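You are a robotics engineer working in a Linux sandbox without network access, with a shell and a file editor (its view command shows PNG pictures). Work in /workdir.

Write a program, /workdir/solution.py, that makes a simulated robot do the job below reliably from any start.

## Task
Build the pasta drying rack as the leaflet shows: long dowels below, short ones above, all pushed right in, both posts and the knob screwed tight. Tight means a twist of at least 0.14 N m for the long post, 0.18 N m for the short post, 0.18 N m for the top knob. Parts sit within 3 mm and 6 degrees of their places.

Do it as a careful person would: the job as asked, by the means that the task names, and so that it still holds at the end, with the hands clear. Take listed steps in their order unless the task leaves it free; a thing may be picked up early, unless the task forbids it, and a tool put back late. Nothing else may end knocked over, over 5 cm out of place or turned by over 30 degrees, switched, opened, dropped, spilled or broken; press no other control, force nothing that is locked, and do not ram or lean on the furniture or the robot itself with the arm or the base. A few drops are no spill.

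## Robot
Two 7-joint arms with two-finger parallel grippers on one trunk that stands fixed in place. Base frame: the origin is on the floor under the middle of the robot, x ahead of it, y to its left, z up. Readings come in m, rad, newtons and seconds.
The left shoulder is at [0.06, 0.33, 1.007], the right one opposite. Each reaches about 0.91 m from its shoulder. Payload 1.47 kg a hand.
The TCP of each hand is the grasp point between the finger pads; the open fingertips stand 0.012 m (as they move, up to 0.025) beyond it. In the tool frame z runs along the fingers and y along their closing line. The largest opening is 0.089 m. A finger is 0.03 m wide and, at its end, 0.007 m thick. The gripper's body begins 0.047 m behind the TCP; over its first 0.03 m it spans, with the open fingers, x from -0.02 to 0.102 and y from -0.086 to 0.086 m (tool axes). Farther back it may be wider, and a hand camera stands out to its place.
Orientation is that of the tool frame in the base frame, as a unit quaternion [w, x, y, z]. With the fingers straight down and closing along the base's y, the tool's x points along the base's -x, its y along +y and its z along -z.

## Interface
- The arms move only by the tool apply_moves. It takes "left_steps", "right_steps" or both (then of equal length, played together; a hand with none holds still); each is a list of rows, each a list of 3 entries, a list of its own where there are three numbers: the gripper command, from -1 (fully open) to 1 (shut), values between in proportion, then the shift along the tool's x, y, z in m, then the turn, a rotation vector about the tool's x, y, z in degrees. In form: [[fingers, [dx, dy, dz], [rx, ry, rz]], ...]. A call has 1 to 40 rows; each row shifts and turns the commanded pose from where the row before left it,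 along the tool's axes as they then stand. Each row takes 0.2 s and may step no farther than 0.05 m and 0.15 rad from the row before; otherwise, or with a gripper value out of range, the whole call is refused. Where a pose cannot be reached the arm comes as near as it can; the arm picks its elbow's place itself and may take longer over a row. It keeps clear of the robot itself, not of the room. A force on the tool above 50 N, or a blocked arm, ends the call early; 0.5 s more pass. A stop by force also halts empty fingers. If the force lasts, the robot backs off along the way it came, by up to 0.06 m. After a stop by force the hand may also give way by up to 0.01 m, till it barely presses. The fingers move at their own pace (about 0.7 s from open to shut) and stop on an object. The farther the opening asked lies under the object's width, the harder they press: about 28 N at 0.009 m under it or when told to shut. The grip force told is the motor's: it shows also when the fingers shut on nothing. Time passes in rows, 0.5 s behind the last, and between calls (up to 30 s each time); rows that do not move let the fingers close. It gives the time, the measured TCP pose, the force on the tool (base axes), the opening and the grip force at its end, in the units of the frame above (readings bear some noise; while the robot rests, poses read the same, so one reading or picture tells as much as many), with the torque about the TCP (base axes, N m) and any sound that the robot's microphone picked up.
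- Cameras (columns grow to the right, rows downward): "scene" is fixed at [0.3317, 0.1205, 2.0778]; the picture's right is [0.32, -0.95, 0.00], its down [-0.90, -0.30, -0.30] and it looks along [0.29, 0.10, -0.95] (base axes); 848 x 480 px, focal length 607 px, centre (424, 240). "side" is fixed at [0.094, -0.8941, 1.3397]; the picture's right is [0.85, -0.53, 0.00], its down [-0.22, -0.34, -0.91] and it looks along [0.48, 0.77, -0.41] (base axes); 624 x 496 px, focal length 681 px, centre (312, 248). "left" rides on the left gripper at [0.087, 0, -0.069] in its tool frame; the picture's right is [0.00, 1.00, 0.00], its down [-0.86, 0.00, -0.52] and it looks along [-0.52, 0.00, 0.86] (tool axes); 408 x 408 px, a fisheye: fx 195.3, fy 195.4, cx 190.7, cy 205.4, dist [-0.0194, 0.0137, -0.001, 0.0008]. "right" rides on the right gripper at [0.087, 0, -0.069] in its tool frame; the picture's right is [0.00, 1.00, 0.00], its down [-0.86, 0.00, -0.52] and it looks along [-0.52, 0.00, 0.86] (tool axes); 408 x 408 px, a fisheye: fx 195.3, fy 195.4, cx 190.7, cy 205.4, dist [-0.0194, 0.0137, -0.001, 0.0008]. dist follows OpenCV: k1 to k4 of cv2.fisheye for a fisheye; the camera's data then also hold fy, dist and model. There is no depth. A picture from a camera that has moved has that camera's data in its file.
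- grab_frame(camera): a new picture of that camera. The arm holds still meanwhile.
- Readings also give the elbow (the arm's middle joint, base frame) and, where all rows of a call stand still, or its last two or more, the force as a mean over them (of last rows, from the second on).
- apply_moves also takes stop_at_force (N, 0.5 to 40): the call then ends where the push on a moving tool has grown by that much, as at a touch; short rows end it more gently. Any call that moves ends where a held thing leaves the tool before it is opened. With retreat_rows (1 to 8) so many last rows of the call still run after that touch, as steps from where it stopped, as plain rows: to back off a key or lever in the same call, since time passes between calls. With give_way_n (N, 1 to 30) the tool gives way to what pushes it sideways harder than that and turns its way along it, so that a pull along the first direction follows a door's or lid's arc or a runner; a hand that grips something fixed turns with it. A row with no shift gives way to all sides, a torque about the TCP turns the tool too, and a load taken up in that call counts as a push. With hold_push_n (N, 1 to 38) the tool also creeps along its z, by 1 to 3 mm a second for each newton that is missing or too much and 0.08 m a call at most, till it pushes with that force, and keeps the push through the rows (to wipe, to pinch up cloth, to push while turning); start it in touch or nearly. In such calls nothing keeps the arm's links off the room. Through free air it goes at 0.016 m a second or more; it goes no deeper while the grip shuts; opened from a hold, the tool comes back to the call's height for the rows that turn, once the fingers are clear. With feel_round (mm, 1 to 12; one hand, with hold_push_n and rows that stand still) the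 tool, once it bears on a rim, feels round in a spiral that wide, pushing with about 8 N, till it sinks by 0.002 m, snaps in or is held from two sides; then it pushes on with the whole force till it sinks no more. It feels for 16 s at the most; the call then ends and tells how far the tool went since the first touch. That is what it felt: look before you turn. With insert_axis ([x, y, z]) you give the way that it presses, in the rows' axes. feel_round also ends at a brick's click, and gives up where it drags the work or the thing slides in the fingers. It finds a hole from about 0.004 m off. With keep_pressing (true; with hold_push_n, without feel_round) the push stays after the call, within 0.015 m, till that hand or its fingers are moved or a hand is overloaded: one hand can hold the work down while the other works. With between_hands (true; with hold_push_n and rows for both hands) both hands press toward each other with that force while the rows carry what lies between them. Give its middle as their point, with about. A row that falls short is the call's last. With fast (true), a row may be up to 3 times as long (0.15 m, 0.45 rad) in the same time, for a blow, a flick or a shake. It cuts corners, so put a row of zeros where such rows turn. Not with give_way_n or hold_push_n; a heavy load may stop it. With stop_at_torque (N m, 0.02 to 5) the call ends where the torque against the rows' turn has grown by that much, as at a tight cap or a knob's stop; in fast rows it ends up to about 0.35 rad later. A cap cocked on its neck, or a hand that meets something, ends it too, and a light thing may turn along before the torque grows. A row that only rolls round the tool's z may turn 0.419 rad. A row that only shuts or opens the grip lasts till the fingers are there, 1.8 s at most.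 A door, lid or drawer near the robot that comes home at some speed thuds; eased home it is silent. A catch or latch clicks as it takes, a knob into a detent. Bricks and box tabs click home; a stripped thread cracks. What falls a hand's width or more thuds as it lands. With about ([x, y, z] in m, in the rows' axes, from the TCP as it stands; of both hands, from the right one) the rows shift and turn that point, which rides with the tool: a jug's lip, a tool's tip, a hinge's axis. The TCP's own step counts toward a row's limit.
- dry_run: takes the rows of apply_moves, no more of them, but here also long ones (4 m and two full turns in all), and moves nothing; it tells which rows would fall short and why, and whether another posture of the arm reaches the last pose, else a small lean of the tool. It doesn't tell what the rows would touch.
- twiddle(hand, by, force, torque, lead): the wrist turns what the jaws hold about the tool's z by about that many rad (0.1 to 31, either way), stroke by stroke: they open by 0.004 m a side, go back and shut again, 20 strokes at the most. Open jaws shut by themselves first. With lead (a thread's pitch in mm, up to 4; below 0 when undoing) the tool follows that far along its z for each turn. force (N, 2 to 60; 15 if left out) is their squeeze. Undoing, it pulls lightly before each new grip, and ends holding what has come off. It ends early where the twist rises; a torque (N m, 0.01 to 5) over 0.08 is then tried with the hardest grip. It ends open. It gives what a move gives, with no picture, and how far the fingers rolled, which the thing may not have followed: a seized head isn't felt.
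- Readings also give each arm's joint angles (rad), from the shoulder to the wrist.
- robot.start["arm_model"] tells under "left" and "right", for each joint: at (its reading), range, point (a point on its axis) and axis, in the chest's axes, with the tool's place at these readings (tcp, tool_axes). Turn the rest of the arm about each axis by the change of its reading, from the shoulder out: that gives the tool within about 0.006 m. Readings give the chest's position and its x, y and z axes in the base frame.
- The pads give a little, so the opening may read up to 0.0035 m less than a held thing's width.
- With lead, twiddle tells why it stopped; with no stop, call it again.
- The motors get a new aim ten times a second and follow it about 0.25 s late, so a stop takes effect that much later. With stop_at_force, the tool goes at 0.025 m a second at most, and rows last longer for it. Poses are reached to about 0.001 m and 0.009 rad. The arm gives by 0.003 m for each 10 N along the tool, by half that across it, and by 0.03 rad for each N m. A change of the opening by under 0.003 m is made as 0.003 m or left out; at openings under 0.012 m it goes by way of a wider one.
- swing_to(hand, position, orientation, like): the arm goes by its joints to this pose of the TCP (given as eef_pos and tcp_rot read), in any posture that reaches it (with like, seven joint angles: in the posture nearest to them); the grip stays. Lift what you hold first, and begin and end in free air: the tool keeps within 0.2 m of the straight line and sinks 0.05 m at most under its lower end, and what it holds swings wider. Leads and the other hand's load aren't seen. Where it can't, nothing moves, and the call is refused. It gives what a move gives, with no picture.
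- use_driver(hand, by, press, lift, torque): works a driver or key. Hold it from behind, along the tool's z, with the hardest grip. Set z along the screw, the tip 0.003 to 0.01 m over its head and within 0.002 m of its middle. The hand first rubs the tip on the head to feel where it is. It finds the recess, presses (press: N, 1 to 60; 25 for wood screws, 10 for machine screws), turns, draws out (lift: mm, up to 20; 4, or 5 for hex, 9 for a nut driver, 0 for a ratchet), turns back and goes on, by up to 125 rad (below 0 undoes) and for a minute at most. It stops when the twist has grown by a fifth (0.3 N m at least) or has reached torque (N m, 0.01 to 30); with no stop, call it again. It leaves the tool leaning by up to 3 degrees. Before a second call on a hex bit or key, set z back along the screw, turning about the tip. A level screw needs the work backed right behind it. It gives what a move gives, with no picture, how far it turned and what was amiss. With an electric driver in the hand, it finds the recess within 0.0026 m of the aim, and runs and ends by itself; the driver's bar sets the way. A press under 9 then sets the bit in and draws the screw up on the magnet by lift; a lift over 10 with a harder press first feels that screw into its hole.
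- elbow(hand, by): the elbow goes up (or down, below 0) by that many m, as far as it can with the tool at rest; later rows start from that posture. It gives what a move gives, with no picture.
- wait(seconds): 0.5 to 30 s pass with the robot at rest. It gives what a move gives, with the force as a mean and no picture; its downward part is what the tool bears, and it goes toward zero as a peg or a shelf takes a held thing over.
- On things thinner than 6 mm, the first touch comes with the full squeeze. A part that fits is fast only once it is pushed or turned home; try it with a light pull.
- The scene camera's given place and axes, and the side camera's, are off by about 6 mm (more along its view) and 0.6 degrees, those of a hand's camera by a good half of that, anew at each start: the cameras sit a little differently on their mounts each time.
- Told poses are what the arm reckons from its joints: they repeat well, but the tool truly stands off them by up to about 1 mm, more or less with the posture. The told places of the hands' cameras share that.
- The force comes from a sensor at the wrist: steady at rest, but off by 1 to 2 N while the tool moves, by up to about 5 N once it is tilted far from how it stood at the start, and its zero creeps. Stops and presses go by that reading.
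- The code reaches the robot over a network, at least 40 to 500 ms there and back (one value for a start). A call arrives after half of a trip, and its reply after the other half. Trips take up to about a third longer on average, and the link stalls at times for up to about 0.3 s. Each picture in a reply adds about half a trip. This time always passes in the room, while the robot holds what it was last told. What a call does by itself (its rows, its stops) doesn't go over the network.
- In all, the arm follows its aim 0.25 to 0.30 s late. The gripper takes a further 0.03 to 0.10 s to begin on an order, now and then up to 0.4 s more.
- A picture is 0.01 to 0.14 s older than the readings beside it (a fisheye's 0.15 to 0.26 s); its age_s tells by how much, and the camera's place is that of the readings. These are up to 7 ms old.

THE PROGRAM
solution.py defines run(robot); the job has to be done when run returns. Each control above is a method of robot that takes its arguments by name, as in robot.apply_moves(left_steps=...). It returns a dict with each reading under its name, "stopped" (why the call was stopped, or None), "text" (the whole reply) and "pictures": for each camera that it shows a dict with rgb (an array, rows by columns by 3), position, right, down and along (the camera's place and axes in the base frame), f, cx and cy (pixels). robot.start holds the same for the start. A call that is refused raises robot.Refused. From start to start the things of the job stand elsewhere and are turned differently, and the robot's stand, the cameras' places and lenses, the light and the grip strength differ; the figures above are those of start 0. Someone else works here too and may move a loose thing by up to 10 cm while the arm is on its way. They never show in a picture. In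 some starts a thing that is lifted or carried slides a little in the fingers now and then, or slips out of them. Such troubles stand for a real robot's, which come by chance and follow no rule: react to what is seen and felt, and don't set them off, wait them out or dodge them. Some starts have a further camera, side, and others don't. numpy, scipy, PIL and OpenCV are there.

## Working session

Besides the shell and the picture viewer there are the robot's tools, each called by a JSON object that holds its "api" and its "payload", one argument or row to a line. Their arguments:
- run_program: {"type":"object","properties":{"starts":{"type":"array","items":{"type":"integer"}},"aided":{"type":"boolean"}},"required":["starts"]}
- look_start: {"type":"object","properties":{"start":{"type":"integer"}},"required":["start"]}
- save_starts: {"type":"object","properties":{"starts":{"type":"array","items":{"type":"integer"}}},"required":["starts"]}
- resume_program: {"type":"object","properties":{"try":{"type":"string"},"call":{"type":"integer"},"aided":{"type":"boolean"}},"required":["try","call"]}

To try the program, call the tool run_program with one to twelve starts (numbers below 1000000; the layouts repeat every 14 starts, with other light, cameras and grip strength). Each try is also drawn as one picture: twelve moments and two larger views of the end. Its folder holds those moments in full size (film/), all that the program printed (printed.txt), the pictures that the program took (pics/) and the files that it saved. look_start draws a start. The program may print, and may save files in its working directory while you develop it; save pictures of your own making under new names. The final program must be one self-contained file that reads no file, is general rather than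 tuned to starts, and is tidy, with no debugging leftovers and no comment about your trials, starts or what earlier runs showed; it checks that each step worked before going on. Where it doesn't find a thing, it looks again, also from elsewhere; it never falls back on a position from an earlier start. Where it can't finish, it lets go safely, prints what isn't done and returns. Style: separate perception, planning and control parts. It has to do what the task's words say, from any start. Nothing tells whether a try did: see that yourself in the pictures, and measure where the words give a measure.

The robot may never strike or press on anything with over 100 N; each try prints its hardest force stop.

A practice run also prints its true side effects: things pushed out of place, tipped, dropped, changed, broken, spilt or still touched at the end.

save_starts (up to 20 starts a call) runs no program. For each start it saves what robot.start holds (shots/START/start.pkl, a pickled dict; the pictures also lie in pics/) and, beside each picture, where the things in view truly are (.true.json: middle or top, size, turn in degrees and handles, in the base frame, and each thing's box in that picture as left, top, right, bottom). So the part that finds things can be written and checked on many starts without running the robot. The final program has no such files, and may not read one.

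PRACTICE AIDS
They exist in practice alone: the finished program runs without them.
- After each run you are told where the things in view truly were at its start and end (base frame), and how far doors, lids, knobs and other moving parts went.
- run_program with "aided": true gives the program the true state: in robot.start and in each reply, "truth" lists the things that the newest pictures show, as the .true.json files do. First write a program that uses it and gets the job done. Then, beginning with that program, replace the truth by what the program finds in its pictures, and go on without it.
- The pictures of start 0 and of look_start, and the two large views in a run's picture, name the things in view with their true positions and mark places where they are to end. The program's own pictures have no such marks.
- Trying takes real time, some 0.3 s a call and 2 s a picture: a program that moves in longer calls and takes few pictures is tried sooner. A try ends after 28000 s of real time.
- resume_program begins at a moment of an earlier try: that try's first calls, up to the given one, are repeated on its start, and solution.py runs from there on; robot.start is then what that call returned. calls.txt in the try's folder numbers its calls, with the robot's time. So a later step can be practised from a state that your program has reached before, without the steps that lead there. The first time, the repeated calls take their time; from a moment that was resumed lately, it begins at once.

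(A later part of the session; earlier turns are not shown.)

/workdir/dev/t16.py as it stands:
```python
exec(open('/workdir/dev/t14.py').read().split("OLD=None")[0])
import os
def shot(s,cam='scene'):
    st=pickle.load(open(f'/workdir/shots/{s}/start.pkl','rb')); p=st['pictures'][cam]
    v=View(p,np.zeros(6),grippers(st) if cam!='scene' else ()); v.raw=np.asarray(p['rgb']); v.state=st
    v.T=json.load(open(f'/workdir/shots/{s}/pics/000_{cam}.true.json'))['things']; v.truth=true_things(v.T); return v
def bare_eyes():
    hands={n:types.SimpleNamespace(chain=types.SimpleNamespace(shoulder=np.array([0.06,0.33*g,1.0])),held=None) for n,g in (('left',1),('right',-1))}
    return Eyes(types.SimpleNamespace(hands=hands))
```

```bash
cd /workdir && cat dev/src/30_plan* dev/src/40_control*
```

```text
# ---------------------------------------------------------------- planning

WORK_X = 0.595      # the rack is built this far ahead, where a hand can also point straight down at it
PITCH = 45.0
FACING = 94         # degrees to the side of its hand, at which a dowel goes in
PALM_PITCH = 82     # of the hand that pushes on a dowel's end
HOLDER_ANGLE = 55   # degrees between a dowel's hole and the heading of the hand that holds the hub
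WRIST_RANGE = 155   # degrees to either side, for screwing
RELAY = 0.2         # the flaw of a grasp after which the part has to be laid down and taken again
CRAMPED = 0.4       # the flaw of a grasp that leaves the fingers no room


def tool_axes(heading, pitch=PITCH):
    """Tool axes with the fingers tipped by pitch from straight down toward the heading, camera uppermost."""
    return turn('z', heading) @ turn('y', -pitch) @ np.diag([1.0, -1.0, -1.0])


def pose_at(point, heading, pitch=PITCH):
    """The pose that has the middle of the pads at a point."""
    axes = tool_axes(heading, pitch)
    return point - axes @ PAD, axes


def holding_pose(centre, heading):
    """The pose that holds a hub a little above its middle, so that the fingers pass between its dowels."""
    return pose_at(centre + 0.002 * bearing(heading) + 0.004 * UP, heading)


def resting_pose(held, patch, heading):
    """The pose in which a held part stands or lies on a patch of the table."""
    axes = tool_axes(heading, min((pitch_for(held) + 10) % (180 if held.kind.lies else 90) - 10, 70))
    height = held.kind.radius if held.out_of(0, axes).lying else held.kind.middle
    return patch + UP * height - axes @ held.centre, axes


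def sways(direction):
    """Ways to lean a dowel that jams in its hole, each with its size in degrees. Most are toward the robot,
    the way in which a hard push rolls the hub between the holder's fingers."""
    for aside, up in ((0, 0), (2.5, 0), (5, 0), (1, 1.5), (1, -1.5), (-2, 0), (7.5, 0), (4, 3), (4, -3), (0, 0)):
        vector = aside * np.sign(direction) * UP + up * bearing(direction - 90)
        yield np.hypot(aside, up), rotation_matrix(np.radians(vector))


def went_home(way, force):
    """Whether a push took a dowel through the whole tight stretch of its hole, and ended on something hard."""
    way, force = np.array(way), np.array(force)
    sliding = force[way < way[-1] - 0.0015].max(initial=0)
    return way[-1] - way[np.argmax(force > 5)] > FIT_LENGTH - 0.0015 and force[-1] > max(sliding + 4, 22)


def pitch_for(held):
    """The pitch at which a held dowel lies level, or any other held part stands upright.
    It is below zero for a part that was taken lying: the camera is then on the hand's underside."""
    x, _, z = held.axis
    return np.degrees(np.arctan2(z, x) if held.kind.lies else np.arctan2(x, -z))


def handy(held):
    """Whether a part sits in the fingers so that it can be fitted."""
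    if held.kind.lies:
        return 35 < pitch_for(held) < 70 and (held.place - PAD) @ held.axis + held.kind.top > 0.04
    return 20 < pitch_for(held) < 72 or -60 < pitch_for(held) < -30


def clearance(place, axes, opening, obstacles):
    """How near the hand comes to the obstacles on its way straight down to a pose."""
    camera = np.array(list(product((0.06, 0.1), (-0.03, 0, 0.03), (-0.07,))))
    wrist = np.array(list(product((-0.05, 0, 0.05), (-0.05, 0, 0.05), np.arange(-0.3, -0.14, 0.03))))
    points = place + np.concatenate(gripper_boxes(opening) + [camera, wrist]) @ axes.T
    points = points + np.arange(0, 0.28, 0.014)[:, None, None] * UP
    return min([obstacle.distance(points).min() for obstacle in obstacles], default=1.0)


class Grasp:
    """A way to take a loose part. A lying part may be taken with a skew: the fingers then turn it as they shut."""

    def __init__(self, hand, part, heading, pitch=PITCH, skew=0.0, aside=0.0, flaw=0.0):
        self.hand, self.heading, self.pitch, self.skew = hand, heading + skew, pitch, skew
        self.along = part.kind.grip + aside
        snug = min(part.kind.opening, 2 * part.kind.radius + 0.018)
        self.opening = min(snug + 0.0008 * abs(skew), 0.085) if part.lying else part.kind.opening
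        self.flaw = flaw + 0.0005 * abs(skew)       # counts like so much less room round the fingers

    def pose(self, part):
        heading = self.heading + part.lying * wrap(angle_of(part.axis) + self.skew - self.heading, 180)
        return pose_at(part.place + part.axis * self.along, heading, self.pitch)

    def likeness(self, part, pose):
        """From 0 to 1: how nearly the fingers come where they do in another pose."""
        (place, axes), (other_place, other_axes) = self.pose(part), pose
        gap = np.linalg.norm(place + axes @ PAD - other_place - other_axes @ PAD)
        return np.exp(-(gap / 0.02) ** 2 - (wrap(angle_of(axes[:, 1]) - angle_of(other_axes[:, 1]), 180) / 40) ** 2)


def grasps(hand, part, flaw=0.0):
    """Ways for a hand to take a part. Those after which it cannot be fitted only serve to lay it down better."""
    kind, outward = part.kind, angle_of(part.place - hand.chain.shoulder)
    if not part.lying:
        for aside in range(-90, 91, 15):
            cocked = max(abs(bearing(outward + aside + 90) @ part.axis) - 0.05, 0)
            awkward = 1e-4 * abs(aside) + 3e-4 * max(abs(aside) - 45, 0)
            yield Grasp(hand, part, outward + aside, flaw=flaw + awkward + 0.2 * cocked)
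        return
    for sense, skew in product((1, -1), (0, 20, -20, 40, -40)):
        heading, slope = angle_of(sense * part.axis), np.degrees(np.arcsin(sense * part.axis[2]))
        awkward = 1e-4 * abs(wrap(heading - outward))
        if sense < 0 or not kind.stub:
            for share in (0, 0.14, -0.14) if kind.lies else (0,):
                yield Grasp(hand, part, heading, PITCH + min(slope, 12), skew, share * kind.length,
                            flaw + awkward + 0.1 * abs(share))
        for share, pitch in product((0, 0.35, -0.35), (PITCH, 15)):
            yield Grasp(hand, part, heading, pitch, skew, kind.middle - kind.grip + share * kind.length,
                        flaw + RELAY + awkward + 0.03 * abs(share))


def best_grasp(ways, part, obstacles, rack):
    """Of the ways that are in reach and keep off the rack, the one with the most room; or None."""
    best, merit = None, -np.inf
    for grasp in sorted(ways, key=lambda each: each.flaw):
        if 0.03 - grasp.flaw < merit:
            break
        pose = grasp.pose(part)
        room, rack_room = (clearance(*pose, grasp.opening, things) for things in (obstacles, rack.things[1:]))
        grasp.flaw += CRAMPED * (room < -0.0015)
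        score = min(room, rack_room, 0.03) - grasp.flaw
        if score > merit and rack_room > 0.004 and grasp.hand.chain.gets_down_to(*pose):
            best, merit = grasp, score
    return best


def survey_poses(hub, side):
    """Poses over a hub in its tray, from which a hand camera sees the parts from many sides."""
    over = np.array([WORK_X - 0.02, hub.place[1] - side * 0.05, hub.place[2] + 0.22])
    poses = [(over, tool_axes(heading, 0)) for heading in (-100, 100, 0)]
    for offset, heading in (((0.06, 0.07 * side, 0), -55 * side), ((0.04, -0.07 * side, 0), 15 * side),
                            ((0.14, 0, 0.02), -15 * side)):
        poses.append((over + offset, tool_axes(heading)))
    return poses


class Chain:
    """Kinematics of one arm, and routes for it in joint space."""
    REST = np.array([0.0, 0.3, 0.0, 1.6, 0.0, 0.6, 0.0])
    STIFF = np.array([0.6, 0.5, 0.8, 0.1, 0.7, 0.2, 0.15])
    LONGEST_LEG = 1.1

    def __init__(self, start, side):
        model = start['arm_model'][side]
        axes, chest = np.array(start['chest axes']).T, np.array(start['chest position'])
        self.zero, self.limits = np.array(model['at']), np.array(model['range'])
        self.points = np.array(model['point']) @ axes.T + chest
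        self.axes = np.array(model['axis']) @ axes.T
        self.axes /= np.linalg.norm(self.axes, axis=1)[:, None]
        self.tcp = axes @ np.array(model['tcp']) + chest
        self.tool = Rotation.from_matrix(axes @ np.array(model['tool_axes']).T).as_matrix()
        self.shoulder = self.points[1]

    def forward(self, joints):
        """The TCP, the tool axes, and a point and a direction of every joint."""
        frame, shift, points, axes = np.eye(3), np.zeros(3), [], []
        for point, axis, angle in zip(self.points, self.axes, joints - self.zero):
            points.append(frame @ point + shift)
            axes.append(frame @ axis)
            step = rotation_matrix(axis * angle)
            shift = shift + frame @ (point - step @ point)
            frame = frame @ step
        return frame @ self.tcp + shift, frame @ self.tool, np.array(points), np.array(axes)

    def solve(self, place, axes, seed, rest=None):
        """Joints for a pose, leaning toward rest, and the distance by which they miss it."""
        joints = np.array(seed, float)
        rest = joints.copy() if rest is None else rest
        for left in range(70, 0, -1):
            tcp, tool, points, joint_axes = self.forward(joints)
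            error = np.r_[place - tcp, 0.3 * rotation_vector(axes @ tool.T)]
            jacobian = np.vstack([np.cross(joint_axes, tcp - points).T, 0.3 * joint_axes.T])
            step = jacobian.T @ np.linalg.solve(jacobian @ jacobian.T + 1e-4 * np.eye(6), error)
            if left > 12:
                swivel = np.linalg.svd(jacobian)[2][-1]
                step += 0.4 * swivel * (swivel @ (self.STIFF * (rest - joints)))
            step *= min(1.0, 0.3 / (np.abs(step).max() + 1e-9))
            joints = np.clip(joints + step, self.limits[:, 0] + 0.03, self.limits[:, 1] - 0.03)
        return joints, float(np.linalg.norm(error))

    def posture(self, place, axes):
        """The usual posture for a pose, or None if the pose is out of reach."""
        joints, miss = self.solve(place, axes, self.REST, self.REST)
        return joints if miss < 0.001 else None

    def gets_down_to(self, place, axes):
        """Whether a pose is in reach, and the way to it from above."""
        return all(self.posture(place + UP * rise, axes) is not None for rise in (0, 0.16))

    def route(self, first, last, splits=4):
        """Postures from first to last, in legs that are short and keep near the straight line."""
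        begin, end = self.forward(first)[0], self.forward(last)[0]
        middle = (first + last) / 2
        place, axes = self.forward(middle)[:2]
        straight = np.linalg.norm(place - (begin + end) / 2) < 0.04 and place[2] > min(begin[2], end[2]) - 0.015
        if splits == 0 or (straight and np.abs(last - first).max() < self.LONGEST_LEG):
            return [last]
        middle = self.solve((begin + end) / 2, axes, middle)[0]
        return self.route(first, middle, splits - 1) + self.route(middle, last, splits - 1)


# ---------------------------------------------------------------- control

def only_lost_touch(stopped):
    """Whether a call ended only because something left a hand's fingers. The grip is checked by its width."""
    return stopped is not None and 'left the tool' in stopped


class Body:
    """The robot with its newest readings."""

    def __init__(self, robot):
        self.robot = robot
        self.readings = robot.start
        self.hands = {side: Hand(self, side) for side in ('left', 'right')}

    def call(self, control, **arguments):
        """Tells why the call ended early, if it did."""
        reply = getattr(self.robot, control)(**arguments)
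        if 'left_eef_pos' in reply:
            self.readings = reply
        return reply['stopped'] or ('out of reach' if 'out of reach' in reply['text'] else None)

    def picture(self, camera):
        """Pictures lag behind the readings, so the arms come to rest first."""
        self.call('wait', seconds=0.5)
        return self.robot.grab_frame(camera=camera)['pictures'][camera]

    def step_both(self, aims):
        """Takes both hands to their aims together, given as {hand: (place, axes)}. Tells why they were stopped."""
        count = max(len(hand.line_to(*aim)) for hand, aim in aims.items())
        rows = {hand.side + '_steps': hand.rows_between([hand.aim] + hand.line_to(*aim, count=count))
                for hand, aim in aims.items()}
        stopped = self.call('apply_moves', **rows)
        for hand, aim in aims.items():
            hand.aim = hand.pose if stopped else aim
        return stopped


class Hand:
    """One arm with its gripper. It keeps track of the commanded pose, from which all rows start."""
    WIDEST = 0.089

    def __init__(self, body, side):
        self.body, self.side = body, side
        self.sign = 1 if side == 'left' else -1
        self.chain = Chain(body.robot.start, side)
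        self.aim = self.pose
        self.anchor = None  # the pose in which the fingers last shut
        self.tare = np.zeros(3)     # what the force sensor last read in free air
        self.held = None    # the loose part between the pads, in the tool frame
        self.fingers = 1.0 if self.reading('finger_force') > 5 else self.command_for(self.width)

    def reading(self, name):
        return np.array(self.body.readings[f'{self.side}_{name}'], float)

    @property
    def pose(self):
        w, x, y, z = self.reading('tcp_rot')
        return self.reading('eef_pos'), Rotation.from_quat([x, y, z, w]).as_matrix()

    @property
    def place(self):
        return self.reading('eef_pos')

    @property
    def width(self):
        return float(self.reading('grip_width'))

    @property
    def joints(self):
        return self.reading('joint angles')

    @property
    def wrist(self):
        """The last joint's angle in degrees, counted in the sense in which a screw goes in."""
        return np.degrees(self.joints[6]) * np.sign(self.chain.axes[6] @ self.chain.tool[:, 2])

    @property
    def force(self):
        return self.reading('contact_force') - self.tare

    @property
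    def torque(self):
        return self.reading('ft_torque')

    @property
    def load(self):
        return self.held.out_of(*self.pose)

    def grips(self, width, excess=0.002):
        return self.fingers > 0.99 and -0.004 < self.width - width < excess

    @property
    def loaded(self):
        """Whether the part that was taken is still there, if only askew."""
        return self.held is not None and self.grips(2 * self.held.kind.radius, 0.008)

    def check_grip(self):
        if not self.loaded:
            name, self.held = self.held.kind.name, None
            raise Trouble(f'the {name} has slipped out of the fingers')

    def command_for(self, opening):
        return float(np.clip(1 - 2 * opening / self.WIDEST, -1, 1))

    def rows_between(self, poses):
        rows = []
        for (place, axes), (next_place, next_axes) in zip(poses, poses[1:]):
            rows.append([self.fingers, (axes.T @ (next_place - place)).tolist(),
                         np.degrees(rotation_vector(axes.T @ next_axes)).tolist()])
        return rows

    def line_to(self, place, axes, step=0.04, count=None):
        begin, begin_axes = self.aim
        vector = rotation_vector(begin_axes.T @ axes)
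        count = count or int(max(np.linalg.norm(place - begin) / step, np.linalg.norm(vector) / 0.13)) + 1
        return [(begin + (place - begin) * t, begin_axes @ rotation_matrix(vector * t))
                for t in np.linspace(0, 1, count + 1)[1:]]

    def follow(self, poses, **options):
        """Goes through the poses, one row each. Tells why it was stopped, if it was."""
        for first in range(0, len(poses), 40):
            part = poses[first:first + 40]
            rows = self.rows_between([self.aim] + part)
            stopped = self.body.call('apply_moves', **{self.side + '_steps': rows}, **options)
            self.aim = self.pose if stopped else part[-1]
            if stopped:
                return stopped
        return None

    def move(self, place, axes=None, step=0.04, **options):
        axes = self.aim[1] if axes is None else axes
        stopped = self.follow(self.line_to(place, axes, step), **options)
        return self.follow(self.line_to(place, axes, step), **options) if only_lost_touch(stopped) else stopped

    def shift(self, offset, **options):
        return self.move(self.aim[0] + offset, **options)

    def roll(self, degrees, sink=0.0, **options):
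        """Turns about the tool's z, and sinks along it early in the turn."""
        (place, axes), count = self.aim, int(abs(degrees) / 20) + 1
        return self.follow([(place + axes[:, 2] * sink * min(1, 3 * i / count), axes @ turn('z', degrees * i / count))
                            for i in range(1, count + 1)], **options)

    def corrected(self, place, axes, gain=1.0):
        """The aim that makes up for the way in which the arm stands off the pose."""
        now, now_axes = self.pose
        lag = rotation_matrix(0.7 * gain * rotation_vector(axes @ now_axes.T))
        return self.aim[0] + gain * (place - now), lag @ self.aim[1]

    def settle(self, place, axes, point=PAD):
        """Goes to a pose in free air, so that a point that rides with the tool is as exact as the arm can have it."""
        self.move(place, axes)
        for _ in range(2):
            if np.linalg.norm(self.place - place + (self.pose[1] - axes) @ point) > 0.0005:
                self.move(*self.corrected(place, axes, 0.8))
        if np.linalg.norm(self.place - place) > 0.003:
            raise Trouble(f'the {self.side} arm does not get to {np.round(place, 3)}')
        self.tare = self.reading('contact_force')

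    def rest(self, rows=1):
        self.follow([self.aim] * rows)

    def open(self, opening):
        self.fingers = self.command_for(opening)
        self.rest()

    def close(self):
        self.fingers = 1.0
        self.rest()
        self.anchor = self.pose

    def let_go(self):
        """Opens a little and backs off along the fingers, so that they lift nothing."""
        self.move(*self.pose)
        self.open(self.width + 0.015)
        self.shift(-0.04 * self.aim[1][:, 2])

    def swing(self, joints, splits=2):
        """One leg of a route. If the robot refuses it, it goes in halves, and at last in a straight line."""
        aim = self.chain.forward(joints)[:2]
        x, y, z, w = Rotation.from_matrix(aim[1]).as_quat()
        try:
            stopped = self.body.call('swing_to', hand=self.side, position=aim[0].tolist(),
                                     orientation=[w, x, y, z], like=joints.tolist())
        except self.body.robot.Refused:
            if splits == 0:
                return self.move(*aim)
            return self.swing((self.joints + joints) / 2, splits - 1) or self.swing(joints, splits - 1)
        self.aim = self.pose if stopped else aim
        return stopped

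    def travel(self, place, axes, opening=None):
        """Goes by the joints to the usual posture for a pose."""
        posture = self.chain.posture(place, axes)
        if posture is None:
            raise Trouble(f'{np.round(place, 3)} is out of reach of the {self.side} arm')
        for joints in self.chain.route(self.joints, posture):
            stopped = self.swing(joints)
            if only_lost_touch(stopped):
                stopped = self.swing(joints)
            if stopped:
                raise Trouble(f'the {self.side} arm was stopped on its way: {stopped}')
        if opening is not None and abs(opening - self.width) > 0.003:
            self.open(opening)


class Squeeze:
    """Two hands close in on each other in short steps. The holder stays at its anchor, though both arms give;
    the other hand keeps in line with a pose, giving a little to the side. Notes the way gone and the force after each step."""

    def __init__(self, hand, holder, place, axes, out):
        """out points from the holder to the other hand."""
        self.hand, self.holder, self.axes, self.out = hand, holder, axes, out
        self.begin = place + out * ((self.reached - place) @ out)
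        self.way, self.force = [0.0], [0.0]
        self.steady = 26    # N, above which the holder only holds still
        self.stopped = None

    @property
    def yielded(self):
        return self.holder.place - self.holder.anchor[0]

    @property
    def reached(self):
        """Where the hand would be if the holder were right at its anchor."""
        return self.hand.place - self.yielded

    def step(self, push, lean=np.eye(3)):
        """One step toward a push in N, leaning about the holder's pads. Tells whether another may follow."""
        hand, holder, (anchor, anchor_axes) = self.hand, self.holder, self.holder.anchor
        stride = np.clip(0.0006 * (push - self.force[-1]), -0.002, 0.004)
        place, axes = swung((self.begin - self.out * (self.way[-1] + stride), self.axes), anchor + anchor_axes @ PAD, lean)
        place = place + 0.0004 * (hand.force - self.out * (hand.force @ self.out))
        if self.force[-1] < self.steady:
            aims = {hand: hand.corrected(place, axes), holder: holder.corrected(anchor + self.out * stride, anchor_axes)}
        else:
            aims = {hand: hand.corrected(place + self.yielded - self.out * stride, axes)}
        self.stopped = hand.body.step_both(aims)
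        self.way.append((self.begin - self.reached) @ self.out)
        self.force.append(hand.force @ self.out)
        if self.stopped and holder in aims and 'blocked' in self.stopped:
            self.steady, self.stopped = -np.inf, None
        return len(self.way) < 45 and not self.stopped

    def till_stalled(self, push, lean, farthest):
        """Goes on till the whole push makes no more way. Tells whether it ended so."""
        while self.step(push, lean) and self.way[-1] < farthest:
            if self.force[-1] > push - 3 and self.way[-1] - self.way[-2] < 0.0006:
                return True
        return False

    def ease_off(self):
        hand, holder, end = self.hand, self.holder, self.begin - self.out * self.way[-1]
        hand.body.step_both({hand: (end, self.axes), holder: holder.anchor})
        end = end + self.out * ((self.reached - end) @ self.out)
        hand.body.step_both({hand: hand.corrected(end, self.axes, 0.8), holder: holder.corrected(*holder.anchor, 0.8)})
```

```bash
cd /workdir && cat dev/hook.py | head -150; cat dev/t31.py; cat dev/ed.py; cat dev/mk.py
```

```text
# ---------------------------------------------------------------- DEV
import base64, io, pickle, sys, time
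np.set_printoptions(precision=1, suppress=True, linewidth=250)
KIND = {'drying rack foot': FOOT, 'hub': HUB, 'long post': LONG_POST, 'short post': SHORT_POST, 'top knob': KNOB, 'long dowel': LONG_DOWEL, 'short dowel': SHORT_DOWEL}
import builtins
LOG = open('log.txt', 'w')
def print(*a, **k):
    builtins.print(*a, **k, file=LOG, flush=True)
    if str(a[0]).startswith(('Could', 'Not done', 'The rack', 'calls')): builtins.print(' '.join(map(str, a))[:160])
class D: calls = 0; T = None; n = 0; t = 0; job = None
class Proxy:
    def __init__(s, r): s.r = r; s.start = r.start; s.Refused = r.Refused
    def __getattr__(s, n):
        f = getattr(s.r, n)
        def g(**a):
            try: r = f(**a)
            except s.Refused as e: print('   ! refused', n, str(e)[:100]); raise
            D.calls += 1; D.t = r.get('time', D.t)
            if n == 'grab_frame': D.T = r.get('truth'); D.pic = r['pictures'][a['camera']]
            extra = [l for l in r['text'].split('\n') if l and not l.startswith(('stops so far', 'left_', 'right_', 'time', 'chest', 'left joints', 'right joints', 'truth'))]
            extra = [e for e in extra if not (('stop_at_force' in a or 'stop_at_torque' in a) and ('as was asked' in e or 'torque' in e))]
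            if extra and n != 'grab_frame': print('   !', n, D.t, [e[:150] for e in extra])
            return r
        return g
def truth_of(thing):
    c = [t for t in D.T or [] if KIND.get(t['name']) is thing.kind]
    if not c: return None, None
    def place(t): return np.array(t['centre']) - (0 if thing.kind.lies else thing.axis * thing.kind.top / 2)
    t = min(c, key=lambda t: np.linalg.norm(place(t) - thing.place)); return place(t), t
def err(tag, thing):
    if thing is None: print('   ', tag, 'None'); return
    p, t = truth_of(thing); s = f'   {tag} #{D.n} {thing.kind.name}' + (f' sup {thing.support:.2f}' if thing.support else '')
    if p is None: print(s, thing.place * 1000); return
    s += f' err {(thing.place - p) * 1000}'
    if thing.kind.lies: s += f" dyaw {wrap(angle_of(thing.axis) - t['yaw'] - 90, 180):.1f} slope {np.degrees(thing.axis[2]):.1f}"
    elif abs(thing.axis[2]) < 0.9999: s += f" lean {np.degrees(np.arccos(thing.axis[2])):.1f}"
    if t['tilt'] != (90 if thing.kind.lies else 0): s += f" TILT {t['tilt']}"
    print(s)
def patch(cls, name):
    def deco(f):
        old = getattr(cls, name); new = lambda *a, **k: f(old, *a, **k)
        setattr(cls, name, staticmethod(new) if isinstance(cls.__dict__[name], staticmethod) else new)
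    return deco
class P(pickle.Pickler):
    def persistent_id(s, o): return o.name if isinstance(o, Kind) else ('cls', o.__name__) if o in (Thing, Tier, Rack) else None
    def persistent_id(s, o):
        if isinstance(o, Kind): return o.name
        if isinstance(o, type) and o in (Thing, Tier, Rack): return o.__name__
class U(pickle.Unpickler):
    def persistent_load(s, n): return {**{k.name: k for k in KIT}, 'Thing': Thing, 'Tier': Tier, 'Rack': Rack}[n]
def state(job):
    b = io.BytesIO(); P(b).dump({'job': {k: v for k, v in vars(job).items() if k not in ('body', 'eyes', 'hands', 'scene')}, 'eyes': {k: v for k, v in vars(job.eyes).items() if k not in ('body', 'sweeps')},
        'hands': {s: {k: v for k, v in vars(h).items() if k not in ('body', 'chain')} for s, h in job.hands.items()}}); return b.getvalue()
@patch(Eyes, 'look')
def _(old, s, camera):
    v = old(s, camera); D.n += 1; v.n = D.n
    pic = dict(D.pic, rgb=cv2.imencode('.png', np.asarray(D.pic['rgb']))[1])
    pickle.dump({'pic': pic, 'camera': camera, 'state': {k: x for k, x in s.body.readings.items() if k not in ('pictures', 'arm_model', 'text')}, 'truth': D.T, 'job': state(D.job), 'by': [sys._getframe(i).f_code.co_name for i in (2, 3)]}, open(f'v{D.n:03d}.pkl', 'wb'))
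    return v
@patch(Eyes, 'track')
def _(old, s, *a, **k):
    t = old(s, *a, **k); err('track', t); return t
@patch(Eyes, 'rack_place')
def _(old, s, view, rack, *a, **k):
    r = old(s, view, rack, *a, **k); part = rack.parts[-1]; part.place[:2] = r[:2]; p, t = truth_of(part)
    print('    rack', f'#{view.n}', *([] if p is None else [np.round(p[:2] * 1000).astype(int), (r - p)[:2] * 1000]))
    return r
@patch(Eyes, 'measure_load')
def _(old, view, hand):
    before = hand.load; t = old(view, hand); print('    load moved', (t.place - before.place) * 1000, end=''); err('', t); return t
@patch(Eyes, 'calibrate')
def _(old, s, camera, *a):
    parts, table = old(s, camera, *a); m = s.mounts[camera]; print('   mount', camera, m[:3] * 1000, np.round(np.degrees(m[3:]), 2).tolist(), 'table %.4f' % table)
    for p in parts: err('calib', p)
    return parts, table
@patch(Eyes, 'set_table')
def _(old, s, z):
    old(s, z); print('    table %.4f' % z, {c: (np.round(m[:3] * 1000, 1).tolist(), np.round(np.degrees(m[3:]), 2).tolist()) for c, m in s.mounts.items()})
@patch(Job, 'hole_near')
def _(old, s, *a):
    r = old(s, *a); t = truth_of(s.rack.hub(s.rack.tiers[-1]))[1]; print('    hole %.1f' % r, t and 'err %.1f' % wrap(r - t['yaw'], 90)); return r
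@patch(Squeeze, 'step')
def _(old, s, *a):
    r = old(s, *a)
    if s.force[-1] > 20: s.note = 'F %s yield %s' % (np.round(s.hand.force).astype(int), np.round(s.yielded * 1000).astype(int))
    return r
@patch(Squeeze, 'ease_off')
def _(old, s):
    print('    press', getattr(s, 'note', ''), ' '.join('%.1f/%.0f' % (d * 1000, f) for d, f in zip(s.way[1:], s.force[1:]))); old(s); print('    eased', (s.holder.place - s.holder.anchor[0]) * 1000, s.holder.force, 'w %.1f' % (s.holder.width * 1000))
@patch(Job, 'twist_home')
def _(old, hand, *a):
    r = old(hand, *a); print('    twist %.2f' % r, hand.force, 'q7 %.2f' % hand.joints[6]); return r
@patch(Hand, 'roll')
def _(old, h, deg, *a, **k):
    w = h.wrist; r = old(h, deg, *a, **k)
    if 'stop_at_torque' in k: print('    stroke %.0f' % (h.wrist - w), np.round(h.force).astype(int), 'stop' if r else '')
    return r
@patch(View, 'spokes')
def _(old, v, centre, length, angles, **k):
    r = old(v, centre, length, angles, **k); T = [t for t in D.T or [] if 'dowel' in t['name'] and abs(t['centre'][2] - centre[2]) < 0.02]
    print('    spokes', r and round(r, 1), T and r is not None and 'err %.1f' % wrap(angles[0] + r - np.mean([angles[0] + wrap(t['yaw'] - angles[0], 90) for t in T]), 90)); return r
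_fit = fit
def fit(things, *a, **k):
    r = _fit(things, *a, **k)
    if sys._getframe(1).f_code.co_name == 'on_top': err('on', things[0])
    return r
@patch(Hand, 'move')
def _(old, h, place, *a, **k):
    r = old(h, place, *a, **k)
    if 'stop_at_force' in k and (r or np.linalg.norm(h.force) > 3): print('    guarded', h.side[0], 'stop' if r else 'end', 'short by', (h.place - place) * 1000, 'F', h.force)
    return r
@patch(Eyes, 'newest_dowel')
def _(old, views, rack):
    d = old(views, rack); tier = rack.tiers[-1]; p, t = truth_of(d); h, ht = truth_of(rack.hub(tier))
    print('    OUT %.1f' % (rack.sticks_out(d) * 1000) + (' sag %.1f' % -np.degrees(d.axis[2]) if len(views) > 1 else ''), *([] if p is None or h is None else ['true %.1f tilt %d yaw %.0f' % ((np.linalg.norm((p - h)[:2]) - tier.home) * 1000, t['tilt'], wrap(t['yaw'] - ht['yaw'], 90))])); return d
@patch(Eyes, 'pin_down')
def _(old, s, views, guess, alike):
    t = old(s, views, guess, alike); print('    guess', guess.centre * 1000, 'lying' if guess.lying else 'up', '%.2f' % guess.support, end=''); err('pin', t)
    if t: print('    axis', np.round(t.axis, 2).tolist(), t.centre * 1000)
    return t
@patch(Job, 'choose')
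def _(old, s, *a):
    p, g = old(s, *a)
    if g.flaw > 0.008 or abs(g.pitch - 45) > 1: print('    grasp', g.hand.side, 'h %.0f p %.0f skew %.0f along %.3f flaw %.3f' % (g.heading, g.pitch, g.skew, g.along, g.flaw))
    return p, g
@patch(Hand, 'grips')
def _(old, h, width, *a):
    r = old(h, width, *a)
    if not r and h.fingers > 0.99: print('    width %.1f not %.1f' % (h.width * 1000, width * 1000))
    return r
@patch(Job, 'lay_down')
def _(old, s, hand, side):
    old(s, hand, side); print('    laid down at', hand.place * 1000)
@patch(Job, 'draw_rack')
def _(old, s):
    print('    DRAW from', s.rack.place * 1000); old(s); print('    DRAWN to', s.rack.place * 1000)
@patch(Eyes, 'level')
def _(old, s, camera, *a):
    old(s, camera, *a); print('    LIFT %.1f' % (s.lifts[camera] * 1000))
@patch(Job, 'stagger_error')
def _(old, *a):
    r = old(*a); print('    stagger %.1f' % r); return r
@patch(Job, 'steps')
def _(old, job):
    D.job = job
    if RESUME:
        st = U(io.BytesIO(base64.b64decode(RESUME))).load(); vars(job).update(st['job']); vars(job.eyes).update(st['eyes'])
        for s, h in job.hands.items(): vars(h).update(st['hands'][s])
# share of stray poses round the rack that have a grasp
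exec(open('/workdir/dev/t16.py').read())
st=pickle.load(open('/workdir/shots/2/start.pkl','rb')); HH={g:types.SimpleNamespace(chain=Chain(st,n),sign=g) for n,g in (('left',1),('right',-1))}
def rack_for(kind,y,lo=135,up=-90):
    rack=Rack(Thing(FOOT,[0.6,y,0.74]))
    for k in (LONG_POST,HUB,SHORT_POST,HUB)[:{SHORT_POST:2,HUB:3}.get(kind,4)]:
        rack.add(k); rack.screwed_down()
        if k is HUB: rack.tiers.append(Tier((LONG_DOWEL,SHORT_DOWEL)[len(rack.tiers)],1-2*len(rack.tiers),rack.handle.centre[2]))
    rack.tiers[0].spokes=[lo+90*i for i in range(4)]
    if kind is KNOB: rack.tiers[1].spokes=[up+90*i for i in range(4)]
    if kind is SHORT_DOWEL: rack.tiers[1].spokes=[-184,-274]
    return rack
def feasible(part,rack):
    for g in sorted([*grasps(HH[1],part),*grasps(HH[-1],part)],key=lambda g:g.flaw):
        pose=g.pose(part)
        if clearance(*pose,g.opening,rack.things[1:])>0.004 and g.hand.chain.gets_down_to(*pose): return True
    return False
rng=np.random.default_rng(0)
for kind in (KNOB,SHORT_DOWEL,SHORT_POST,HUB):
    res=[]
    for i in range(int(sys.argv[1])):
        y=rng.uniform(0,.19); r=rng.uniform(.1,.2); a=rng.uniform(-120,120); ax=UP if kind is HUB else bearing(rng.uniform(0,360))
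        c=np.array([0.6,y,0.74+(kind.middle if kind is HUB else kind.radius)])+r*bearing(a); p=Thing(kind,c-ax*kind.middle,ax)
        now=feasible(p,rack_for(kind,y))
        low=now or any(feasible(p,rack_for(kind,y,lo=a+45+d)) for d in (0,20,-20))
        both=low or (kind is KNOB and any(feasible(p,rack_for(kind,y,a+45+d,a+45+d)) for d in (0,20,-20)))
        res.append((now,low,both))
        if not both: print('   no',kind.name,'r %.2f a %.0f ax %.0f'%(r,a,angle_of(ax)))
    print(kind.name,np.mean(res,axis=0),flush=True)
import re
S='/workdir/dev/src/'
F={'head':S+'00_head.py','parts':S+'10_parts.py','percep':S+'20_percep.py','plan':S+'30_plan.py','control':S+'40_control.py','job':S+'50_job.py','hook':'/workdir/dev/hook.py'}
def sub(f,a,b,n=1):
    f=F[f]; s=open(f).read(); assert s.count(a)>=1,(f,a); assert n==0 or s.count(a)==n,(f,a,s.count(a)); open(f,'w').write(s.replace(a,b))
def method(f,name,new):
    """replace a def (with its decorators) by new text"""
    f=F[f]; s=open(f).read()
    m=list(re.finditer(rf'^( *)((?:@\w+\n *)*)(?:def|class) {name}\b',s,re.M)); assert len(m)==1,(name,len(m)); m=m[0]
    ind=len(m.group(1)); end=re.compile(rf'\n+(?=^ {{0,{ind}}}\S)|\n*\Z',re.M).search(s,m.end()).start()
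    if new=='': s=s[:m.start()]+s[end:].lstrip('\n')
    else: s=s[:m.start()]+new.strip('\n')+s[end:]
    open(f,'w').write(s)
"""mk.py final | mk.py dev [last] | mk.py resume RUN step [last]"""
import sys,glob,re,base64
src=''.join(open(f).read() for f in sorted(glob.glob('/workdir/dev/src/*.py')))
src=re.sub(r'\n{4,}','\n\n\n',src)
a=sys.argv[1:]
if a[0]!='final':
    first,last,res,call=0,None,None,0
    if a[0]=='dev' and len(a)>1: last=int(a[1])
    if a[0]=='resume':
        d=f'/workdir/runs/{a[1]}'; first=int(a[2]); last=int(a[3]) if len(a)>3 else None
        res=base64.b64encode(open(f'{d}/s{first:02d}.state','rb').read()).decode()
        call=int(re.search(rf'== {first} .*? call (\d+)',open(d+'/log.txt').read()).group(1)); print(d,'call',call)
    src+=f'\nFIRST, LAST, RESUME, CALL0 = {first}, {last}, {res!r}, {call}\n'+open('/workdir/dev/hook.py').read()
    import os
    if os.path.exists('/workdir/dev/extra.py'): src+=open('/workdir/dev/extra.py').read(); print('with extra')
open('/workdir/solution.py','w').write(src); compile(src,'s','exec')
```

```bash
cd /workdir && cat dev/src/20_percep.py | head -300
```

```text
# ---------------------------------------------------------------- perception

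TABLE_GREEN = 0.15      # by how much the logarithm of its green exceeds that of its red and blue


def ramp(values, low, high):
    return np.clip((values - low) / (high - low), 0, 1).astype(np.float32)


class View:
    """A picture, its camera, and maps of where it shows light and dark wood."""

    def __init__(self, picture, mount, grippers=()):
        """The mount is the camera's shift and turn off its told pose, in its own axes."""
        self.mount = mount
        self.told_place = np.array(picture['position'], float)
        self.told_axes = Rotation.from_matrix(
            np.array([picture['right'], picture['down'], picture['along']], float).T).as_matrix()
        self.focal = np.array([picture['f'], picture.get('fy', picture['f'])], float)
        self.centre = np.array([picture['cx'], picture['cy']], float)
        self.fisheye = np.array(picture['dist'], float) if picture.get('model') == 'fisheye' else None
        self.rgb = cv2.GaussianBlur(np.asarray(picture['rgb'], np.float32), (0, 0), 0.6)
        self.classify()
        self.free = np.full(self.rgb.shape[:2], 2, np.float32)    # how far each pixel's line of sight is free
        if self.fisheye is not None:
            rows, columns = np.indices(self.free.shape)
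            self.free[np.hypot(columns - self.centre[0], rows - self.centre[1]) > 1.02 * self.focal[0]] = 0
        for place, axes, opening in grippers:
            for box in gripper_boxes(opening):
                self.hide(place + box @ axes.T)

    def classify(self):
        """The colours are first balanced on the green of the table."""
        red, green, blue = np.log(self.rgb + 6).transpose(2, 0, 1)
        warmth, greenness = red - blue, cv2.GaussianBlur(green - (red + blue) / 2, (0, 0), 0.7)
        glaring = ramp(self.rgb[..., 0], 235, 250) * ramp(warmth, 0.06, 0.14)
        table = (greenness > 0.06) & (greenness < 0.25) & (np.abs(warmth - 0.05) < 0.25) & (green > np.log(60))
        if table.mean() > 0.02:
            table &= np.abs(greenness - np.percentile(greenness[table], 60)) < 0.035
            warmth, greenness = warmth - np.median(warmth[table]), greenness - np.median(greenness[table]) + TABLE_GREEN
        self.green = (greenness > 0.09) & (np.abs(warmth) < 0.18) & (green > np.log(50))
        wood = ramp(warmth, 0.13, 0.31) * ramp(warmth / 2 - greenness, 0.0, 0.1)
        light = ramp(greenness - 0.06 * warmth, -0.045, -0.005)
        self.wood = {'light': np.maximum(wood * light, glaring * ramp(warmth, 0.04, 0.12)), 'dark': wood * (1 - light)}

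    def hide(self, points, only_behind=True):
        """Blanks what lies behind a convex body with these points, or all that lies in line with it."""
        points = points[unit(points - self.place) @ self.axes[:, 2] > 0.25]
        if len(points) > 3:
            hull = cv2.convexHull(np.round(self.project(points)).astype(np.int32))
            covered = cv2.dilate(cv2.fillConvexPoly(np.zeros_like(self.free), hull, 1), np.ones((5, 5))) > 0
            distance = np.linalg.norm(points.mean(axis=0) - self.place) if only_behind else 0
            self.free = np.where(covered, np.minimum(self.free, distance), self.free).astype(np.float32)

    def without(self, things):
        """The same view, with these things blanked."""
        view = copy.copy(self)
        for thing in things:
            view.hide(thing.outline(self.place)[0], only_behind=False)
        return view

    def clear(self, pixels, points):
        """Whether points that show at these pixels are in clear view."""
        return self.sample(self.free, pixels) > np.linalg.norm(points - self.place, axis=-1)

    def shows(self, thing):
        """The share of a thing's outline that is in clear view."""
        points = thing.outline(self.place)[0]
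        return self.clear(self.project(points), points).mean()

    @property
    def place(self):
        return self.told_place + self.told_axes @ self.mount[:3]

    @property
    def axes(self):
        return self.told_axes @ rotation_matrix(self.mount[3:])

    def bend(self, angle):
        return angle * (1 + sum(k * angle ** (2 * i + 2) for i, k in enumerate(self.fisheye)))

    def project(self, points):
        local = (points - self.place) @ self.axes
        flat, depth = local[..., :2], local[..., 2:]
        if self.fisheye is None:
            return self.centre + self.focal * flat / depth
        off = np.linalg.norm(flat, axis=-1, keepdims=True) + 1e-12
        return self.centre + self.focal * flat / off * self.bend(np.arctan2(off, depth))

    def rays(self, pixels):
        flat = (np.asarray(pixels, float) - self.centre) / self.focal
        off = np.linalg.norm(flat, axis=-1, keepdims=True) + 1e-12
        if self.fisheye is None:
            angle = np.arctan(off)
        else:
            angle = off
            for _ in range(5):
                angle = angle + off - self.bend(angle)
        return np.concatenate([flat / off * np.sin(angle), np.cos(angle)], -1) @ self.axes.T

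    def on_level(self, pixels, z):
        rays = self.rays(pixels)
        return self.place + rays * (z - self.place[2]) / np.minimum(rays[..., 2:], -0.05)

    @staticmethod
    def sample(image, pixels):
        grid = np.asarray(pixels, np.float32)
        flat = grid.reshape(-1, grid.shape[-2], 2)
        values = cv2.remap(image, flat, None, cv2.INTER_LINEAR, borderMode=cv2.BORDER_CONSTANT)
        return values.reshape(grid.shape[:-1] + image.shape[2:])

    def edges(self, thing, reach):
        """Follows a thing's outline. Gives its points that are in clear view, the outward directions,
        how far out (as an angle) the wood's edge lies from each, and whether there is one."""
        points, across = thing.outline(self.place, min(0.005, 0.014 * np.linalg.norm(thing.centre - self.place)))
        pixels = self.project(points)
        outward = self.project(points + 1e-4 * across) - pixels
        per_pixel = 1e-4 / np.linalg.norm(outward, axis=1) / np.linalg.norm(points - self.place, axis=1)
        steps = np.arange(-reach - 3, reach + 3.1, 0.5)
        lines = pixels[:, None] + steps[:, None] * unit(outward)[:, None]
        clear = self.clear(lines, points[:, None])
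        colour, wood = self.sample(self.rgb, lines), self.sample(self.wood[thing.kind.wood], lines)
        change = np.linalg.norm(colour[:, 8:-4] - colour[:, 4:-8], axis=2)
        leaves = np.maximum(wood[:, 1:-11], wood[:, 3:-9]) - np.minimum(wood[:, 9:-3], wood[:, 11:-1])
        score = np.sqrt(change) * leaves * clear[:, 3:-9] * clear[:, 9:-3]
        peak = (change[:, 1:-1] >= change[:, :-2]) & (change[:, 1:-1] > change[:, 2:])
        best = np.argmax(score[:, 1:-1] * peak, axis=1) + 1
        row = np.arange(len(points))
        before, here, after = (change[row, best + i] for i in (-1, 0, 1))
        offset = steps[6 + best] + 0.25 * np.clip((before - after) / np.minimum(before - 2 * here + after, -1e-3), -2, 2)
        found = peak[row, best - 1] & (leaves[row, best] > 0.3) & (score[row, best] > 1.2)
        seen = clear[:, len(steps) // 2 - 3:len(steps) // 2 + 4].all(axis=1)
        seen &= (points - thing.place) @ thing.axis > thing.kind.shaded
        return points[seen], across[seen], (offset * per_pixel)[seen], found[seen]

    def search(self, kind, level, allowed, lying):
        """Things of a kind with their centres on a level that suit the wood in the picture, the best first.
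        allowed tells for an array of places which of them count."""
        wood, block = self.wood[kind.wood], 16 if self.fisheye is None else 24
        soft = cv2.GaussianBlur(wood, (0, 0), 0.7)
        filled = cv2.dilate(wood, np.ones((1, 1) if kind.wood == 'light' else (15, 15), np.uint8))
        pixels = np.argwhere((filled > 0.6) | (self.free < 1))[:, ::-1]
        pixels = pixels[(pixels.sum(axis=1) % 2 == 0)]
        pixels = pixels[allowed(self.on_level(pixels, level))]
        cells = pixels[:, 0] // block * 1000 + pixels[:, 1] // block
        hits = []
        for cell in np.unique(cells):
            group = pixels[cells == cell]
            middle = group.mean(axis=0)
            centre = self.on_level(middle, level)
            for axis in [bearing(a) for a in range(0, 180, 4)] if lying else [UP]:
                points, across = Thing(kind, centre - axis * kind.middle, axis).outline(self.place, 0.008)
                inner, outer = (group[:, None] + self.project(points + across * gap) - middle for gap in (-0.004, 0.004))
                clear = self.clear(inner, points) & self.clear(outer, points)
                contrast = clear * (self.sample(soft, inner) - self.sample(soft, outer))
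                scores = contrast.sum(axis=1) / np.maximum(clear.sum(axis=1), 0.6 * len(points))
                hits.append((scores.max(), group[np.argmax(scores)], axis))
        things = []
        for score, pixel, axis in sorted(hits, key=lambda hit: -hit[0]):
            thing = Thing(kind, self.on_level(pixel, level) - axis * kind.middle, axis)
            if score > 0.3 and len(things) < 16 and all(separation(thing, other) > kind.radius + 0.005 for other in things):
                things.append(thing)
        return things

    def stretch(self, dowel):
        """Follows the wood along a lying dowel's axis. Gives its middle, its length, and whether both ends show."""
        along = np.arange(-0.15, 0.15, 0.001)
        middles = dowel.centre + along[:, None] * dowel.axis
        aside = unit(np.cross(dowel.axis, middles - self.place))
        wood = [self.sample(self.wood['light'], self.project(middles + gap * aside))
                for gap in (-0.011, -0.002, 0.0, 0.002, 0.011)]
        ridge = np.max(wood[1:4], axis=0) - np.minimum(wood[0], wood[4])
        clear = self.clear(self.project(middles), middles)
        gain = (ridge - 0.4 * np.percentile(ridge[np.abs(along) < 0.05], 70)) * clear
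        total = np.cumsum(np.where(gain < 0, 2 * gain, gain) - 0.01)
        last = np.argmax(total - np.minimum.accumulate(total))
        first = np.argmin(total[:last + 1])
        whole = clear[max(first - 6, 0)] and clear[min(last + 6, len(along) - 1)]
        return (middles[first] + middles[last]) / 2, along[last] - along[first], whole

    def contrast(self, thing, shifts):
        """For each shift of a thing: how much more wood lies just inside its outline than just outside,
        summed over the points in clear view, and the number of these points."""
        points, across = thing.outline(self.place, 0.008)
        inner, outer = (self.project(points + across * gap + shifts[:, None]) for gap in (-0.002, 0.002))
        clear = self.clear(inner, points) & self.clear(outer, points)
        wood = self.wood[thing.kind.wood]
        return np.array([(clear * (self.sample(wood, inner) - self.sample(wood, outer))).sum(axis=1), clear.sum(axis=1)])

    def stud(self, guess):
        """The bright end of a stud within a few millimetres of the guess, or None."""
        steps = np.linspace(-0.004, 0.004, 21)
        places = guess + grid(steps, steps, -0.0015)[:, None]
        rim = np.array([bearing(angle_of(self.place - guess) + angle) for angle in range(60, 301, 20)])
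        inner, outer = (self.sample(self.rgb[..., 2], self.project(places + rim * r)) for r in (0.0028, 0.0056))
        contrast = np.sqrt(np.maximum(inner - outer, 0) / (inner + 6)).mean(axis=1) ** 2
        return places[contrast > 0.85 * contrast.max(), 0].mean(axis=0) if contrast.max() > 0.35 else None

    def hole(self, hub):
        """The direction of the hub's hole that faces the camera, or None if there is no dark spot."""
        angles = angle_of(self.place - hub.place) + np.arange(-52, 52.1, 0.5)
        ring = np.exp(2j * np.pi * np.arange(16) / 16)
        spots = np.r_[ring * 0.002, ring * (HOLE_RADIUS - 0.001), ring * (HOLE_RADIUS + 0.0015)]
        round_ = np.radians(angles)[:, None] + np.arcsin(spots.real / HUB.radius)
        brightness = np.log(self.rgb.mean(axis=2) + 6)
        darkness = []
        for rise in np.linspace(-0.003, 0.003, 7):
            wall = [np.cos(round_) * HUB.radius, np.sin(round_) * HUB.radius, spots.imag + rise + 0 * round_]
            pixels = self.project(hub.centre + np.stack(wall, -1))
            values = self.sample(brightness, pixels)
            around = np.minimum(values[:, 32:], np.median(values[:, 32:], axis=1, keepdims=True))
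            in_view = self.clear(pixels, hub.centre)[:, :16].mean(axis=1) > 0.6
            darkness.append((around.mean(axis=1) - values[:, :32].mean(axis=1)) * in_view)
        darkness = np.max(darkness, axis=0)
        return float(angles[darkness > 0.9 * darkness.max()].mean()) if darkness.max() > 0.2 else None

    def spokes(self, centre, length, angles, widest=35):
        """By how many degrees the dowels round a centre are turned against the angles, or None if they don't show."""
        turns = np.arange(-widest, widest + 0.1, 0.5)
        out = np.array([[bearing(angle + each) for angle in angles] for each in turns])[:, :, None]
        middles = centre + out * np.linspace(0.04, length, 24)[:, None]
        aside = unit(np.cross(out, middles - self.place))
        contrast = sum(weight * self.sample(self.wood['light'], self.project(middles + gap * aside))
                       for gap, weight in ((-0.003, 0.5), (0.003, 0.5), (-0.0075, -0.5), (0.0075, -0.5)))
        clear = self.clear(self.project(middles), middles)
        score = (contrast * clear).sum(axis=(1, 2)) / np.maximum(clear.sum(axis=(1, 2)), 10 * len(angles))
        best = (score > 0.8 * score.max()) & (np.abs(turns - turns[np.argmax(score)]) < 5)
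        return float(turns[best].mean()) if score.max() > 0.35 else None


def separation(thing, other):
    """How far a thing's centre lies from the nearest point on the other's axis."""
    offset = thing.centre - other.centre
    along = np.clip(offset @ other.axis, -other.kind.length / 2, other.kind.length / 2)
    return np.linalg.norm(offset - along * other.axis)


def doubt(shifts, turns=(0, 0, 0), heading=0.0):
    """How far a thing may be off: along the heading, across it and upward (m), and about these (rad)."""
    frame = turn('z', heading)
    return block_diag(frame * shifts, frame * turns)


def on_its_level(thing):
    return doubt((0.02, 0.02, 0.0005), (0, 0, 0.1 * thing.lying))


def fit(things, views, doubts, reach=6, mount=None, rise=0.0):
    """Moves the things till their outlines lie on the edges in the views.

    Each outline may also swell by a fraction of a pixel. If the mount of the views is given, it is corrected
    too. All things may be off in height together by about rise; how far they have risen is returned.
    """
    shared = 7 * len(things)
    spread = block_diag(*[block_diag(each, 0.4) for each in doubts],
                        np.diag([0.004] * 3 + [0.006] * 3) * (mount is not None), rise)
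    moved = np.zeros(shared + 7)
    for reach in (reach, reach, max(reach // 2, 3), 3, 2, 2):
        rows, gaps, owners, seen = [], [], [], np.zeros(len(things))
        for view in views:
            eye, axes, focal = view.place, view.axes, view.focal[0]
            for i, thing in enumerate(things):
                points, across, offsets, found = view.edges(thing, reach)
                seen[i] += len(points)
                points, across = points[found], across[found]
                distance = np.linalg.norm(points - eye, axis=1, keepdims=True)
                row = np.zeros((len(points), shared + 7))
                row[:, 7 * i:7 * i + 3] = across / distance
                row[:, 7 * i + 3:7 * i + 6] = np.cross(points - thing.centre, across) / distance
                row[:, 7 * i + 6] = 1 / focal
                row[:, shared:shared + 3] = -across @ axes / distance
                row[:, shared + 3:shared + 6] = np.cross(across, (points - eye) / distance) @ axes
                row[:, -1:] = across[:, 2:] / distance
                rows.append(row * focal)
                gaps.append(offsets[found] * focal - (spread @ moved)[7 * i + 6])
                owners.append(np.full(len(points), i))
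        rows, gaps, owners = np.concatenate(rows) @ spread, np.concatenate(gaps), np.concatenate(owners)
        step = np.zeros_like(moved)
        for width in (reach / 2, reach / 3, 0.8, 0.6):
            weights = 1 / (1 + ((gaps - rows @ step) / width) ** 2) ** 2
            step = np.linalg.solve(rows.T @ (rows * weights[:, None]) + np.eye(len(step)),
                                   rows.T @ (weights * gaps) - moved)
        close = np.abs(gaps - rows @ step) < 1.0
        moved += step
        step = spread @ step
        for i, thing in enumerate(things):
            centre = thing.centre + step[7 * i:7 * i + 3] + UP * step[-1]
            thing.axis = rotation_matrix(step[7 * i + 3:7 * i + 6]) @ thing.axis
            thing.place = centre - thing.axis * thing.kind.middle
            thing.support = close[owners == i].sum() / max(seen[i], 10 * len(views))
        if mount is not None:
            mount += step[shared:-1]
    return (spread @ moved)[-1]


class Eyes:
    """Finds and measures parts in pictures. It moves nothing."""

    def __init__(self, body):
        self.body = body
```

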